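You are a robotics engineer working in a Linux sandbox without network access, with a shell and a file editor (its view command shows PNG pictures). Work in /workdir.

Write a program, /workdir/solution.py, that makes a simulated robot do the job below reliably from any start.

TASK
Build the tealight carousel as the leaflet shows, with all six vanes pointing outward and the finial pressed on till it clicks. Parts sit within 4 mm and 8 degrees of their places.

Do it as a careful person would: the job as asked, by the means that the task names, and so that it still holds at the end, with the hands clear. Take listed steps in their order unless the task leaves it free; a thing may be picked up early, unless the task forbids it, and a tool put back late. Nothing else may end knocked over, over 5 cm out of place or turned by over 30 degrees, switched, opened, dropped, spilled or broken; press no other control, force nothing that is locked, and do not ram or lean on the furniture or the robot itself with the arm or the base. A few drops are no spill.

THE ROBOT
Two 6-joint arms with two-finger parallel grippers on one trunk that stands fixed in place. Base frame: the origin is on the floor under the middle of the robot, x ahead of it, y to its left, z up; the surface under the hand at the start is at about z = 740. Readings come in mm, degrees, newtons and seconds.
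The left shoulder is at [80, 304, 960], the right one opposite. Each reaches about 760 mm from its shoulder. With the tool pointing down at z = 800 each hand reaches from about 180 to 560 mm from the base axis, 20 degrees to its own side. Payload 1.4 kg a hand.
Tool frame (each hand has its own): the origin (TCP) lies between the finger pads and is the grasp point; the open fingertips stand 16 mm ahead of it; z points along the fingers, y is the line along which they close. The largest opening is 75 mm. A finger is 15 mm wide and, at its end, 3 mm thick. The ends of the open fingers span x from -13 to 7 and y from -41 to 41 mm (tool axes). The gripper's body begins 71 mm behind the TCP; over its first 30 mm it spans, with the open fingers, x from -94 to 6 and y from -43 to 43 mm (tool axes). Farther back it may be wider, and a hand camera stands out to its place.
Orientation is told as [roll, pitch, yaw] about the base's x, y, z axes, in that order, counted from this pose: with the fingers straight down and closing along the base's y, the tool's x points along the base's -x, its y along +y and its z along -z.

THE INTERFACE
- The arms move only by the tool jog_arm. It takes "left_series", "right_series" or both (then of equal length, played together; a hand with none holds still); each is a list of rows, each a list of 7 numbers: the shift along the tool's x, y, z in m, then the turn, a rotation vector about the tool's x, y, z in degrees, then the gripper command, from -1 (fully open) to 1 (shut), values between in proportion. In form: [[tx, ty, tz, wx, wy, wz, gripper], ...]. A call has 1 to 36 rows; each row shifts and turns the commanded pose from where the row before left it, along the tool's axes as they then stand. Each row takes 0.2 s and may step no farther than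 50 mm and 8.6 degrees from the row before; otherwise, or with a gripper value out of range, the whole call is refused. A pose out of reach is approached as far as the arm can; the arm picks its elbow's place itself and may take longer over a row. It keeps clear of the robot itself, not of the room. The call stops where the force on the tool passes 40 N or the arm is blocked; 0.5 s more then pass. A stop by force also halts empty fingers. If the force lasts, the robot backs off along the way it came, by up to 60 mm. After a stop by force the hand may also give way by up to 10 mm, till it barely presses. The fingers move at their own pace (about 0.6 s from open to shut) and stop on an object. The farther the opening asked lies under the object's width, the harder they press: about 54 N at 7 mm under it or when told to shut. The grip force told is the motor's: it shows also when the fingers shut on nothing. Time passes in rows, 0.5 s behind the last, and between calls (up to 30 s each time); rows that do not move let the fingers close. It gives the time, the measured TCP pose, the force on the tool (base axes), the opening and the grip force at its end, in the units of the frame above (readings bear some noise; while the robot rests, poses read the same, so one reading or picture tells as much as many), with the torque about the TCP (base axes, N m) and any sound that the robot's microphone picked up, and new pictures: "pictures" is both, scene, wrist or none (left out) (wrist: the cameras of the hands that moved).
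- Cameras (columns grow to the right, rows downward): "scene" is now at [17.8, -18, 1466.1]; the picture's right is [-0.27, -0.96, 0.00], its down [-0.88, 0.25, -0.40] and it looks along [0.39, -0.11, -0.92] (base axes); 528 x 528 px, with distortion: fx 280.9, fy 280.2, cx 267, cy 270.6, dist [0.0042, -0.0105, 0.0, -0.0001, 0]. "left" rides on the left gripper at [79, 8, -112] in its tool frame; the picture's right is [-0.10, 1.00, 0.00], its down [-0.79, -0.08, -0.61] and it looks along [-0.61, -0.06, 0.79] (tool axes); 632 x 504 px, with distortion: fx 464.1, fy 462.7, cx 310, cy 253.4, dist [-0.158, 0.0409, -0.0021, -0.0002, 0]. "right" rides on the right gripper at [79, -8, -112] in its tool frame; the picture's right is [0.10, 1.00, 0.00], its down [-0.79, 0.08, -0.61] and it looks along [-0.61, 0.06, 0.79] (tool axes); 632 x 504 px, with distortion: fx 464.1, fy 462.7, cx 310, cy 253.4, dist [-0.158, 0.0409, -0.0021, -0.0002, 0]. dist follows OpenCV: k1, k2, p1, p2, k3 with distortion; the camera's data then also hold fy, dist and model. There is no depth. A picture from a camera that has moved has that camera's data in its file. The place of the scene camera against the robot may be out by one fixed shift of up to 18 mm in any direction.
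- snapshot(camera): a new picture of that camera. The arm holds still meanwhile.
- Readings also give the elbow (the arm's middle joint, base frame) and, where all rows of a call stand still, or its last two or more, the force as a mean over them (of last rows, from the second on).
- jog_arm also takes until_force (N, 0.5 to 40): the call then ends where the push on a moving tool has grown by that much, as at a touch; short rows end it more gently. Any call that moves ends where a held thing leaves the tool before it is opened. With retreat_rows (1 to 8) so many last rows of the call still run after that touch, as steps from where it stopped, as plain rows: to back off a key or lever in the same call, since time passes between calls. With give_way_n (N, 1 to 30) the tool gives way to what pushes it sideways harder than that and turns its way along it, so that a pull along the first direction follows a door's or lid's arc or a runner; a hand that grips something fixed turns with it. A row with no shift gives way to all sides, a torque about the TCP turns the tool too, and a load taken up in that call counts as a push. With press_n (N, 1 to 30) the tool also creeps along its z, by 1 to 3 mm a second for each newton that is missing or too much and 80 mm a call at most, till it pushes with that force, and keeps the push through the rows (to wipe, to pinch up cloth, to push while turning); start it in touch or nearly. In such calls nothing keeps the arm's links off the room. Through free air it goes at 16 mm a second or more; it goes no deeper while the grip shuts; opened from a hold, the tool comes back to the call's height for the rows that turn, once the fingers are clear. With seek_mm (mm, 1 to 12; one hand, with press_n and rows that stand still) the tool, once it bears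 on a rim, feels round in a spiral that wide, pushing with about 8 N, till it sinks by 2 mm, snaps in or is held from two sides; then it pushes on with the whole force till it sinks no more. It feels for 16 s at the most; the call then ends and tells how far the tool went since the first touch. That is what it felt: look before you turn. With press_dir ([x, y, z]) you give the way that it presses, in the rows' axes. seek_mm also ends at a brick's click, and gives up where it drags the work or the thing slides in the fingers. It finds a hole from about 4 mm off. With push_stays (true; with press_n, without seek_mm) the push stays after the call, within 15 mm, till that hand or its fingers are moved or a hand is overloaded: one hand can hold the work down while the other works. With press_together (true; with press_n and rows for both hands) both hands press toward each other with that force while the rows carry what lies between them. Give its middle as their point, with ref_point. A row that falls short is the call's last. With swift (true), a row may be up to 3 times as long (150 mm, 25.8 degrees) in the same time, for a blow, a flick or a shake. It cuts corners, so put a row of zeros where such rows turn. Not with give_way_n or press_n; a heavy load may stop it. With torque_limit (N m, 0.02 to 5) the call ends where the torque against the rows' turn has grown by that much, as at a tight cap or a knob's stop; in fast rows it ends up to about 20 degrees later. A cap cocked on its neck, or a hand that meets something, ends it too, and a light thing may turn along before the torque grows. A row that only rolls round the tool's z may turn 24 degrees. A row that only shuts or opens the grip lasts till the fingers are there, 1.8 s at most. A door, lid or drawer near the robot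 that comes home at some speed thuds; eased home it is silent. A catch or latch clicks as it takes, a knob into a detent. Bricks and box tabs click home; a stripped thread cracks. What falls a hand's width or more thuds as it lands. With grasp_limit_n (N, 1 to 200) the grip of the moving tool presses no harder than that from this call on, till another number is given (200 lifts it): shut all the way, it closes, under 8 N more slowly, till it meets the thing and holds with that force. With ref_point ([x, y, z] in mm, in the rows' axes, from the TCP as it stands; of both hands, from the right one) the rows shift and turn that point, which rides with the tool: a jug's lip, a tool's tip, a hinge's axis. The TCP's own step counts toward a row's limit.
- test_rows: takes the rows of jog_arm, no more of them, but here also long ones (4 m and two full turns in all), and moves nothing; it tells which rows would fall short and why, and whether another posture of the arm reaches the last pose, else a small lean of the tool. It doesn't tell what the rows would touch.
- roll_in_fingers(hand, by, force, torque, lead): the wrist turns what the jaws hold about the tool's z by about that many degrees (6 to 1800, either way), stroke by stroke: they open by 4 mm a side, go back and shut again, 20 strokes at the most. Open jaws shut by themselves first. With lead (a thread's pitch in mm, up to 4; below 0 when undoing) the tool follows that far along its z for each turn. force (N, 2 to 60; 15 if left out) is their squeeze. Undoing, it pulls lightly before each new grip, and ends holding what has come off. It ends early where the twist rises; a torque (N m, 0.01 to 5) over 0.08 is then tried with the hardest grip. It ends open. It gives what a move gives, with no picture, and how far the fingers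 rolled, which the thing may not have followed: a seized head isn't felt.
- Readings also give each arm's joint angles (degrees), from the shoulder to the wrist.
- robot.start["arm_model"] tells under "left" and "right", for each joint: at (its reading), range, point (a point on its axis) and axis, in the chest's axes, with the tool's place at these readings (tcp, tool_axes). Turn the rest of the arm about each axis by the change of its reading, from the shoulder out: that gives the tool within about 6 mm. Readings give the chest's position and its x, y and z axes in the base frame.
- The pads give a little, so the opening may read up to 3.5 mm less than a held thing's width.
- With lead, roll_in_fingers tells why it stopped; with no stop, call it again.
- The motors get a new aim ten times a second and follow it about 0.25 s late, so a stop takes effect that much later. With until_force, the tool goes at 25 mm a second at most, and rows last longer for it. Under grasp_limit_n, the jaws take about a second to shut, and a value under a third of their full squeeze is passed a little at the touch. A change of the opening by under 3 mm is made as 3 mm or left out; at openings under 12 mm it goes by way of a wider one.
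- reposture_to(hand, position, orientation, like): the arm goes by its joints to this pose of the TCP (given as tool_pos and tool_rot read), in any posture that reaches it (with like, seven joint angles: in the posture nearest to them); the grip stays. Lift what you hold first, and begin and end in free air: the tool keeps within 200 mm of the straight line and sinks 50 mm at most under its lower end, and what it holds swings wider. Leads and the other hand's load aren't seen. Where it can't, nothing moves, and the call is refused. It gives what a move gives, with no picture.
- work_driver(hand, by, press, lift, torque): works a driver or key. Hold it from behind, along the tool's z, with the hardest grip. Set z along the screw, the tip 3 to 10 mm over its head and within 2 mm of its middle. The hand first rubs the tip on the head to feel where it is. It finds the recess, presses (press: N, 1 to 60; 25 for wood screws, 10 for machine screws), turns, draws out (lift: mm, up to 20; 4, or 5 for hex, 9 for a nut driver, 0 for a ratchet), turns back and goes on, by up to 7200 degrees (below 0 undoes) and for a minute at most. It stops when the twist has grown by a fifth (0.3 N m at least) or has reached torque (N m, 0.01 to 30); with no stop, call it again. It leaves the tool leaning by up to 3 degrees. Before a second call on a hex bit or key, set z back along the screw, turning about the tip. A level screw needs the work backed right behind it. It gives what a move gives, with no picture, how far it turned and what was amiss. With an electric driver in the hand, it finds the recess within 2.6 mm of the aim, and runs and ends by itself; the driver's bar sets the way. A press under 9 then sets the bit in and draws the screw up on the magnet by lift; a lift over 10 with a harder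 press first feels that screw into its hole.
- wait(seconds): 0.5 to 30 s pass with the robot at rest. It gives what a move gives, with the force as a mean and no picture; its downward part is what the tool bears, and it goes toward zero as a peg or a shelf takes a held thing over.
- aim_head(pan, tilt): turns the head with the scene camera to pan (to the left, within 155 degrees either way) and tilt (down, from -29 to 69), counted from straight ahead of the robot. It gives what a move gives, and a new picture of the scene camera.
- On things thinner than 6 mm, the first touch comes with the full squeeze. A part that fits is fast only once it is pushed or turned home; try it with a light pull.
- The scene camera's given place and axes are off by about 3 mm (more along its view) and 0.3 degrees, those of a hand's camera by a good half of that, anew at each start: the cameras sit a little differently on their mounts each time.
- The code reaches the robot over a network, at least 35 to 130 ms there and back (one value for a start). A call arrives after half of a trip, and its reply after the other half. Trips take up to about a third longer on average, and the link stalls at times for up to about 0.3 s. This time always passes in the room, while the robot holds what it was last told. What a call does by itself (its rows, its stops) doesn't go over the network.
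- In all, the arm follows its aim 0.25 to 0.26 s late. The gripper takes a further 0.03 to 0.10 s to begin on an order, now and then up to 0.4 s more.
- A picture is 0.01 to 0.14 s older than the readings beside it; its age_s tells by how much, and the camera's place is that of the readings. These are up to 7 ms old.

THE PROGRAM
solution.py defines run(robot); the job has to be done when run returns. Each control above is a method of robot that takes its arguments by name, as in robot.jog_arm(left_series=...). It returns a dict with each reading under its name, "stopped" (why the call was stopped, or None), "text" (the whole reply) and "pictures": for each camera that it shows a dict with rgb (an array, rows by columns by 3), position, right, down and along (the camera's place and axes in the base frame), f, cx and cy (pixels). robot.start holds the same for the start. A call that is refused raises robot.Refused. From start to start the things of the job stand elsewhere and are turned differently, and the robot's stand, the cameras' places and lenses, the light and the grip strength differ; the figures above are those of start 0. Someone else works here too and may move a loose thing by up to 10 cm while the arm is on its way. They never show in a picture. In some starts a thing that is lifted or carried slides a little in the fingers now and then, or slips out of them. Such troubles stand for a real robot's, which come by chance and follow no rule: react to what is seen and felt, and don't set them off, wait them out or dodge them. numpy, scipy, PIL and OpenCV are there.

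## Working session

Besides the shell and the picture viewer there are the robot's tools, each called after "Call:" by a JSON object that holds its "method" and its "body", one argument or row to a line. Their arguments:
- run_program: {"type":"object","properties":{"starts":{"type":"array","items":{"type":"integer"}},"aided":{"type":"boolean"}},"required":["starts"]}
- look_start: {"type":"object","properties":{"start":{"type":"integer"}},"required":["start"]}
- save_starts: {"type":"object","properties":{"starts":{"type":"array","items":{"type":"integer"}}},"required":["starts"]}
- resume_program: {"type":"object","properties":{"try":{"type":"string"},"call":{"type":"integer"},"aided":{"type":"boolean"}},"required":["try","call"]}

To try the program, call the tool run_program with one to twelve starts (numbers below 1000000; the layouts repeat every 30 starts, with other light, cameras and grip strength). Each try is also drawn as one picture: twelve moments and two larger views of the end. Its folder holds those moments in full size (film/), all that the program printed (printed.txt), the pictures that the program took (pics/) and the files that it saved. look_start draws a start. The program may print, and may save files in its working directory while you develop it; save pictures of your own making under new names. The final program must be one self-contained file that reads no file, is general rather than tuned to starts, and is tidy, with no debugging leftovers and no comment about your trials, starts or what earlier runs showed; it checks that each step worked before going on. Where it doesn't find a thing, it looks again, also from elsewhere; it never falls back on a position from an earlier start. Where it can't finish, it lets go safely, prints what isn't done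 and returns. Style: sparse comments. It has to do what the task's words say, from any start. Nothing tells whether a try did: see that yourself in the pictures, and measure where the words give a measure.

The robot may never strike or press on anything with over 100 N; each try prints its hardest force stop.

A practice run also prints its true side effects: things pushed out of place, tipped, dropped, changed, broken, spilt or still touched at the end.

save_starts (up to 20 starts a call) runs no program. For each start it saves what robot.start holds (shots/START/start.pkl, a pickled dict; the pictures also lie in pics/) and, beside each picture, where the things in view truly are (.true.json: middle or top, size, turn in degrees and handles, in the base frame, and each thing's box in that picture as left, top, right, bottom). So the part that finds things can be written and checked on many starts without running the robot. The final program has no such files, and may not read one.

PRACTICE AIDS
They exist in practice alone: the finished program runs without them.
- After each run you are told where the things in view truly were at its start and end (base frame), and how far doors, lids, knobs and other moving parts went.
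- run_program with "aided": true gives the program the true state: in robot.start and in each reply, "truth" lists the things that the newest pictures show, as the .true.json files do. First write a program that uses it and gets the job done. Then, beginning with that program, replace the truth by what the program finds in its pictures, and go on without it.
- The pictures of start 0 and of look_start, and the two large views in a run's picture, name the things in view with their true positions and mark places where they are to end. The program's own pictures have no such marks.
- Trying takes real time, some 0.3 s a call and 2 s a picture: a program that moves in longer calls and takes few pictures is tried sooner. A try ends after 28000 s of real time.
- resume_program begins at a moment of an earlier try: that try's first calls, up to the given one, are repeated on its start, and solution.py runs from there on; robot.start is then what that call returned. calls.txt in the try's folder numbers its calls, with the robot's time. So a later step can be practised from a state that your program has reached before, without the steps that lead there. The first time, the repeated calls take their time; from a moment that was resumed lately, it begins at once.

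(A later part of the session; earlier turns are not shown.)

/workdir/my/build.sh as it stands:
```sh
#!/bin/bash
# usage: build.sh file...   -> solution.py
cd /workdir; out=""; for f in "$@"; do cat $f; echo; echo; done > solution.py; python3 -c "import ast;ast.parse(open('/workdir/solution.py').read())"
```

```bash
cd /workdir; for s in 1 2; do cut -c1-170 runs/014_start$s/out.txt | grep -v '^  look\|reach\|CHECKPOINT' ; echo; done
```

```text
GRASP turntable right 45.0 28.91
opening 0.0
off [-7.16  1.46 51.83] tilt [-1.38 -0.43] yaw -0.7 2
    tap [ 0.64  0.21 -4.09] [ 0.3 -0.7 -0.9]
    seen off [0.53 0.1  9.77] tilt [-0.1  -0.14] yaw -0.0
    sink [1.83 0.3  3.3 ] [1.6 0.  0.2]
    sink [ 1.06  0.21 -1.15] [ 1.1 -0.1 -0.5]
off [ 2.    0.84 -1.95] tilt [-0.2  -0.26] yaw -0.0
END off [0. 0. 0.] tilt [-0. -0.] yaw 0.0
GRASP post right 20.0 58.94
opening 14.1
off [-4.95  2.64 41.96] tilt [-0.04 -0.67] yaw -60.0 2
    tap [ 0.06  0.94 -4.45] [0.5 0.1 0.6]
    seen off [ 0.07 -0.01  9.28] tilt [ 0.23 -0.14] yaw -60.2
    sink [0.52 0.06 3.49] [ 0.9 -0.3  0.2]
    sink [0.11 0.15 0.39] [-0.3 -0.2  0.8]
off [-0.08  0.11  0.55] tilt [ 0.   -0.14] yaw -60.1
END off [-0.59  0.11  0.15] tilt [ 0.26 -0.01] yaw -60.0
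GRASP post right 30.0 58.97
opening 14.1
off [-3.12  0.54 39.87] tilt [0.46 0.08] yaw -39.2 2
    tap [ 0.28 -0.26 -3.03] [-1.3  0.4  0.1]
    seen off [ 0.13 -0.51 11.09] tilt [0.09 0.21] yaw -40.2
    sink [-0.12 -0.93  2.59] [-0.3  0.8  0. ]
    sink [-0.07 -0.61  0.19] [ 1.5 -0.1  1.4]
off [-0.08 -0.47  0.09] tilt [0.22 0.33] yaw -40.3
END off [ 0.25 -0.33  0.26] tilt [-0.04  0.01] yaw -39.9
GRASP beam right 17.96 -92.5
opening 27.0
off [  0.23  -0.21 108.73] tilt [ 0.24 -0.3 ] yaw 0.7 2
    tap [-0.89  0.29 -5.28] [-0.4  0.2 -1.7]
    seen off [-1.17 -0.12 78.81] tilt [-0.15  0.22] yaw 0.3
    sink [-0.43  0.49 70.41] [ 1.5 -0.4  0.3]
    sink [-0.37 -0.01 61.81] [ 0.7  0.1 -0.9]
    sink [ 0.42  0.83 54.27] [ 0.5 -0.7  0.2]
    sink [-0.17  0.21 45.06] [-1.9 -0.3 -1.7]
    tap [ 0.65  0.09 -2.58] [2.9 0.3 0.7]
    seen off [ 1.06  0.2  36.45] tilt [-0.08  0.27] yaw 0.1
    sink [ 0.66  0.23 28.06] [ 0.  -0.1 -0.2]
    sink [ 0.89  0.63 22.56] [ 3.2 -0.7  1.7]
    tap [ 2.22  0.21 -0.59] [2.  0.2 0.8]
    seen off [ 1.32  0.62 13.19] tilt [-0.83  0.33] yaw 0.4
    tap [-0.57  0.03 -1.47] [ 1.9 -0.6 -0.6]
    seen off [-0.32 -0.55 12.6 ] tilt [ 0.09 -0.11] yaw 0.0
    tap [ 0.3  -0.47 -1.35] [0.1 0.3 0.1]
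    seen off [ 0.16  0.06 12.59] tilt [-0.48 -0.1 ] yaw 0.1
    tap [-1.07  0.31 -1.77] [ 0.3 -0.4 -0.4]
    seen off [-1.03  0.18 12.35] tilt [-0.61 -0.29] yaw 0.3
    tap [ 0.68 -0.75 -1.91] [ 2.  -0.4  0.9]
    seen off [ 0.47 -0.41 12.33] tilt [-0.26 -0.09] yaw -0.1
    tap [-0.5   0.16 -1.97] [ 1.6 -0.6 -0.6]
    seen off [-0.41 -0.31 12.  ] tilt [-0.42 -0.02] yaw 0.0
    sink [-0.51 -0.12  4.95] [-0.8 -0.6  0.1]
    sink [ 0.29 -0.68  0.3 ] [ 0.8 -0.1  0.5]
off [ 0.65 -0.16 -0.04] tilt [-0.53 -0.11] yaw 0.1
END off [ 0.53 -0.37 -0.5 ] tilt [1.9  0.08] yaw 0.0
GRASP hub right 30.0 28.97
opening 19.8
off [-0.5   0.05 69.39] tilt [0.08 0.17] yaw 29.8 2
    tap [-0.65 -0.74 -4.43] [2.9 0.6 2.3]
    seen off [-0.35 -0.9  40.52] tilt [0.18 0.34] yaw 29.9
    sink [ 0.06 -0.94 31.63] [ 0.2  0.4 -0.2]
    sink [ 0.32 -0.26 22.93] [-1.1 -0.5 -1. ]
    sink [ 1.28 -0.43 14.44] [ 0.5  0.7 -0.1]
    sink [ 1.68 -0.13  7.04] [ 0.7 -0.7  0. ]
    sink [ 0.52 -0.06 -1.87] [-0.3  0.4 -1.2]
off [ 1.1  -0.58 -1.7 ] tilt [0.04 0.16] yaw 30.1
END off [0. 0. 0.] tilt [-0.  0.] yaw 30.0
GRASP vane right 25.0 -1.64
opening 12.2
off [ 3.63  1.87 38.48] tilt [ 2.34 -0.68] yaw -0.9 2
    tap [-0.02  0.83 -3.79] [ 0.6  0.5 -0.3]
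    seen off [-0.02  0.83 10.21] tilt [-0.05 -0.03] yaw 0.2
    sink [-0.52  0.64  1.49] [ 1.4 -0.3 -0.7]
    sink [-0.58  1.   -2.01] [4.6 1.3 2.4]
off [-0.35  1.   -2.22] tilt [0.15 0.01] yaw 0.2
  text 222 heard: thud
END off [0. 0. 0.] tilt [-0.  0.] yaw 0.0
HUB -31.56 -1.56
GRASP vane right 25.0 -1.52
opening 12.2
off [-1.06  2.34 39.93] tilt [ 0.36 -0.25] yaw 0.3 2
    tap [ 0.42 -0.34 -3.38] [1.7 0.1 0. ]
    seen off [ 0.42 -0.34 10.62] tilt [-0.13  0.25] yaw -0.2
    sink [ 0.78 -0.28  3.11] [5.8 1.1 1.2]
    sink [ 0.19  0.46 -4.67] [ 3.3  1.4 -0.1]
off [ 0.97  0.29 -5.12] tilt [0.72 1.29] yaw -1.5
  text 262 heard: thud, thud
END off [0. 0. 0.] tilt [-0.  0.] yaw 0.0
HUB -91.53 -1.53
GRASP finial right 45.0 38.99
opening 19.0
off [ 1.42 24.   43.27] tilt [-3.52  2.63] yaw -31.3 2
    tap [-0.17 -0.14 -4.69] [ 1.4 -0.6 -0.7]
    seen off [-0.31 -0.17  4.27] tilt [0.39 0.08] yaw -30.2
    sink [ 0.02 -0.16 -1.22] [0.8 0.  0.3]
off [  2.75  -2.62 -10.83] tilt [-1.38 -4.  ] yaw -30.7

GRASP turntable right 45.0 20.08
opening 7.8
off [ 1.56  5.31 42.06] tilt [-0.72 -0.07] yaw 0.2 2
    tap [ 0.44 -0.19 -3.22] [ 2.  -0.2  0.6]
    seen off [ 0.38 -0.28 10.72] tilt [-0.1   0.08] yaw -0.0
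    sink [0.11 0.19 3.32] [ 0.7 -0.1  0. ]
    sink [-0.39 -0.01 -0.28] [ 1.3 -1.   0.1]
off [-0.33 -0.31 -0.38] tilt [-0.01  0.06] yaw 0.1
END off [-0.14  0.29 -0.1 ] tilt [-0.1   0.35] yaw 0.2
GRASP post right 15.0 60.04
opening 14.0
off [ 0.34 -0.49 43.35] tilt [ 0.2  -0.43] yaw -59.3 2
    tap [ 0.96 -0.06  0.45] [-0.1 -0.3  4. ]
    seen off [-4.51  5.03 14.28] tilt [-0.08  0.15] yaw -59.5
    tap [ 0.82 -0.05 -4.23] [ 2.  -0.1  0. ]
    seen off [ 0.51 -0.67  9.45] tilt [ 0.11 -0.13] yaw -60.0
    sink [ 0.14 -0.37  3.25] [-0.8  0.4  0.1]
    sink [-0.16  0.23 -0.05] [-3.6 -0.3  0. ]
off [ 0.34 -0.54  0.41] tilt [-0.18 -0.16] yaw -60.0
END off [ 0.09 -0.4   0.46] tilt [-0.04  0.21] yaw -60.0
GRASP post right 25.0 60.0
opening 14.0
off [ 0.1   0.95 43.09] tilt [0.46 0.3 ] yaw -39.7 2
    tap [-0.23 -0.17 -3.81] [1.9 1.3 0.1]
    seen off [ 0.1   0.08 10.27] tilt [-0.11 -0.16] yaw -39.9
    sink [-0.4  -0.12  2.47] [-1.  -1.2 -1.2]
    sink [ 0.17 -0.4   0.86] [0.7 0.5 0.8]
off [0.1  0.1  0.83] tilt [-0.1 -0.2] yaw -39.9
END off [0.29 0.05 0.33] tilt [-0.19 -0.05] yaw -39.9
GRASP beam right 20.0 -90.46
opening 27.3
off [ -0.32   0.52 106.33] tilt [0.86 0.89] yaw 0.5 2
    tap [ 0.48 -0.17 -4.8 ] [2.5 0.  0.7]
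    seen off [ 0.58  0.33 79.16] tilt [0.33 0.16] yaw 0.0
    sink [ 0.57 -0.15 70.61] [ 3.7 -0.2  1. ]
    sink [ 0.05 -0.25 61.71] [ 1.7  0.7 -1. ]
    sink [ 0.13  0.45 53.11] [2.2 0.6 0.7]
    sink [ 0.27  0.55 45.61] [ 0.2  0.4 -0.5]
    tap [ 0.54 -0.3  -5.52] [ 1.8 -0.3  0.3]
    seen off [ 0.56 -0.21 33.19] tilt [0.33 0.02] yaw -0.0
    sink [ 0.12  0.01 23.85] [-0.3 -0.5 -0.5]
    sink [ 0.36  0.51 20.95] [ 0.2  0.  -0.4]
    tap [ 0.16  0.61 -5.27] [2.  0.2 0. ]
    seen off [0.25 0.34 8.4 ] tilt [0.16 0.11] yaw -0.3
    sink [ 0.58 -0.18 -0.05] [-0.6 -0.2 -1. ]
off [ 0.59  0.15 -0.36] tilt [0.04 0.13] yaw -0.2
END off [-0.05 -0.34 -1.12] tilt [0.86 0.36] yaw 0.1
GRASP hub right 25.0 29.93
opening 19.5
off [ 1.73  2.2  71.66] tilt [-0.81 -0.45] yaw 29.8 2
    tap [ 0.53 -0.53 -3.34] [1.1 0.1 0.3]
    seen off [ 0.44 -0.76 41.88] tilt [0.11 0.14] yaw 29.8
    sink [ 0.88 -1.18 34.38] [3.3 0.7 1.8]
    sink [ 1.39 -0.81 27.38] [5.5 1.5 2.3]
    sink [ 0.8  -0.63 19.67] [4.6 0.8 2.5]
    sink [ 0.69 -0.31 11.87] [ 1.3  0.6 -0.7]
    sink [ 0.22 -0.42  5.07] [ 0.9 -0.2  0.6]
    sink [ 1.23 -0.32 -0.53] [-1.6  0.1 -0.2]
off [ 0.87  0.04 -0.49] tilt [-0.46  0.04] yaw 30.0
END off [ 0.46 -0.41 -0.76] tilt [ 0.17 -0.  ] yaw 30.0
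GRASP vane right 25.0 0.16
opening 12.1
off [-8.31 -0.19 42.52] tilt [-0.14  0.95] yaw -0.6 2
    tap [ 0.93  0.18 -3.28] [ 0.5  0.3 -0.6]
    seen off [ 0.84 -0.36 10.62] tilt [-0.04  0.11] yaw -0.1
    sink [-0.02 -0.18  1.92] [ 0.6 -1.3 -0.6]
    sink [ 1.01 -0.34  1.52] [ 3.8 -0.5  1.4]
off [ 1.01 -0.45  1.51] tilt [-0.32  0.07] yaw -0.1
END off [ 0.16 -0.31 -0.12] tilt [2.59 0.75] yaw -0.1
HUB -30.95 -1.06
GRASP vane right 25.0 -0.14
opening 12.1
off [-6.37  1.65 40.41] tilt [5.67 1.3 ] yaw 1.0 2
    tap [ 0.12 -1.05 -3.83] [ 0.   0.3 -1.7]
    seen off [ 0.03 -0.37 10.47] tilt [-0.27  0.24] yaw -0.0
    sink [ 0.71 -0.56  2.87] [ 1.  -0.3  0.5]
    sink [ 1.48 -0.46 -0.63] [3.1 0.7 2.4]
off [ 0.1  -0.62 -0.31] tilt [-0.96  0.11] yaw 0.3
END off [ 0.17 -0.27 -0.1 ] tilt [2.58 0.88] yaw -0.1
HUB -90.98 -0.39
GRASP finial right 40.0 40.0
opening 18.7
off [ 4.04  7.45 41.96] tilt [-2.13 -0.36] yaw -29.6 2
    tap [5.08 0.69 1.07] [2.6 1.8 3.1]
    seen off [ 2.82  1.13 10.19] tilt [-1.9 -0.3] yaw -29.8
    tap [-1.72 -0.37 -4.64] [-0.2 -0.9 -2.5]
    seen off [ 0.01 -0.63  4.02] tilt [ 0.69 -0.  ] yaw -29.9
    sink [ 0.44 -0.06  1.82] [ 0.1 -0.5 -0.6]
    sink [ 0.81 -0.37  1.32] [0.2 0.2 0. ]
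off [ 0.42 -0.16  1.41] tilt [-0.35 -0.2 ] yaw -30.0
```

```bash
cd /workdir && wc -l src/*.py my/*.py && cat my/b.sh && cat src/kin.py
```

```text
   164 src/arm.py
   242 src/bench.py
   233 src/job.py
   149 src/kin.py
    93 src/paths.py
   166 src/shapes.py
   387 src/vision.py
    46 my/colours.py
    97 my/dev.py
    17 my/exp10.py
    23 my/exp11.py
    14 my/exp5.py
    11 my/exp6.py
    17 my/exp7.py
    21 my/exp8.py
    14 my/exp9.py
    58 my/explore1.py
    42 my/explore2.py
    88 my/explore3.py
    34 my/explore4.py
    35 my/fitbase.py
    16 my/fitbase2.py
     8 my/fitbase3.py
    12 my/fitcommon.py
    34 my/fitfinger.py
    26 my/fitparts.py
    35 my/fitparts2.py
    94 my/harness.py
   105 my/kin_old.py
    61 my/models.py
    18 my/reach.py
    11 my/sheet.py
     6 my/show.py
    17 my/show_prop.py
    18 my/sim_plan.py
    19 my/tab.py
    19 my/test_find.py
  2450 total
#!/bin/bash
cd /workdir; my/build.sh src/kin.py src/vision.py src/shapes.py src/arm.py src/bench.py src/paths.py src/job.py "$@"
"""Builds the tealight carousel: finds the parts with the hand cameras, then fits them together by sight and touch."""
import itertools
import math
from functools import cached_property

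import cv2
import numpy as np
from scipy.sparse.csgraph import dijkstra
from scipy.spatial import ConvexHull, cKDTree
from scipy.spatial.distance import cdist
from scipy.spatial.transform import Rotation

DOWN = np.diag([-1.0, 1.0, -1.0])


def unit(v):
    v = np.asarray(v, float)
    return v / max(np.linalg.norm(v), 1e-12)


def rot(vec):
    return cv2.Rodrigues(np.asarray(vec, float))[0]


def rotvec(R):
    return Rotation.from_matrix(R).as_rotvec()


def rx(deg):
    return rot([math.radians(deg), 0, 0])


def ry(deg):
    return rot([0, math.radians(deg), 0])


def rz(deg):
    return rot([0, 0, math.radians(deg)])


def pose(R=None, p=(0, 0, 0)):
    T = np.eye(4)
    if R is not None:
        T[:3, :3] = R
    T[:3, 3] = p
    return T


def shift(x=0.0, y=0.0, z=0.0):
    return pose(None, (x, y, z))


def spin(deg):
    return pose(rz(deg))


def inv(T):
    return pose(T[:3, :3].T, -T[:3, :3].T @ T[:3, 3])


def apply(T, pts):
    return np.asarray(pts, float) @ T[:3, :3].T + T[:3, 3]


def twist(T):
    return np.r_[T[:3, 3], rotvec(T[:3, :3])]


def nudged(T, delta):
    return T @ pose(rot(delta[3:]), delta[:3])


def heading(T):
    return math.degrees(math.atan2(T[1, 0] - T[0, 1], T[0, 0] + T[1, 1]))


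def tilt(T):
    return math.degrees(math.acos(np.clip(T[2, 2], -1, 1)))


def wrap(deg, period=360):
    return (deg + period / 2) % period - period / 2


def pointing(yaw, lean, p=(0, 0, 0)):
    """A tool pose with the fingers leaning forward from straight down, towards the given heading."""
    return pose(rz(yaw) @ ry(-lean) @ DOWN, p)


def read_pose(reply, side):
    roll, pitch, yaw = reply[side + "_tool_rot"]
    return pose(rz(yaw) @ ry(pitch) @ rx(roll) @ DOWN, reply[side + "_tool_pos"])


class Chain:
    """Kinematics of one arm in the base frame, for many postures at once; degrees, signed as on the right arm."""

    JOINTS = [0, 1, 3, 4, 5, 6]

    def __init__(self, start, side):
        model = start["arm_model"][side]
        at = np.array(model["at"], float)[self.JOINTS]
        points = np.array(model["point"], float)[self.JOINTS] + start["chest position"]
        self.low, self.high = np.array(model["range"], float)[self.JOINTS].T
        self.low[0], self.high[0] = -100, 100
        self.home = read_pose(start, side)
        self.foot = points[0]
        roll_axis = unit(model["axis"][6])
        wrist = points[5] + roll_axis * ((points[4] - points[5]) @ roll_axis)
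        self.wrist = (wrist - start["chest position"] - model["tcp"]) @ np.array(model["tool_axes"], float).T * [1, 0, 1]
        flat = (np.vstack([points[:4], wrist]) - self.foot) @ rz(at[0] * model["axis"][0][2])
        # The links as complex numbers (out + i up) in the arm's plane, with all joints at zero.
        self.links = np.diff(flat[:, 0] + 1j * flat[:, 2]) * np.exp(1j * np.radians(np.cumsum(np.r_[0, at[1:4]])))

    def frames(self, q):
        """Tool poses, and the places of shoulder, elbow and both wrist joints."""
        q = np.atleast_2d(q)
        pitch = np.cumsum(np.c_[np.zeros(len(q)), q[:, 1:4]], axis=1)
        flat = np.cumsum(self.links * np.exp(-1j * np.radians(pitch)), axis=1)
        swing = np.radians(q[:, :1])
        points = self.foot + np.stack([flat.real * np.cos(swing), flat.real * np.sin(swing), flat.imag], -1)
        hand = Rotation.from_euler("YXZ", np.c_[pitch[:, 3] - 180, 90 - q[:, 4], -q[:, 5]], degrees=True)
        T = np.tile(np.eye(4), (len(q), 1, 1))
        T[:, :3, :3] = (Rotation.from_rotvec(swing * [0, 0, 1]) * hand).as_matrix() @ DOWN
        T[:, :3, 3] = points[:, 3] - T[:, :3, :3] @ self.wrist
        return T, points

    def fk(self, q):
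        T = self.frames(q)[0]
        return T[0] if np.ndim(q) == 1 else T

    def ik(self, goal):
        T = np.reshape(goal, (-1, 4, 4))
        wrist = T[:, :3, :3] @ self.wrist + T[:, :3, 3] - self.foot
        swing = np.arctan2(wrist[:, 1], wrist[:, 0])
        hand = Rotation.from_rotvec(-swing[:, None] * [0, 0, 1]) * Rotation.from_matrix(T[:, :3, :3] @ DOWN)
        pitch, yaw, roll = hand.as_euler("YXZ").T
        offset, upper, lower, last = self.links
        span = np.hypot(wrist[:, 0], wrist[:, 1]) + 1j * wrist[:, 2] - offset + last * np.exp(-1j * pitch)
        bend = np.arccos(np.clip((np.abs(span) ** 2 - abs(upper) ** 2 - abs(lower) ** 2) / (2 * abs(upper * lower)), -1, 1))
        elbow = bend + np.angle(lower / upper)
        shoulder = np.angle((upper + lower * np.exp(-1j * elbow)) / span)
        q = np.degrees(np.c_[swing, shoulder, elbow, pitch + np.pi - shoulder - elbow, np.pi / 2 - yaw, -roll])
        return q[0] if np.ndim(goal) == 2 else q

    def margin(self, q):
        """Degrees left to the nearest joint stop; a stretched elbow counts as one."""
        low, high = self.low + [0, 0, 25, 0, 20, 0], self.high - [0, 0, 8, 0, 20, 0]
        return np.minimum(q - low, high - q).min(-1)
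```

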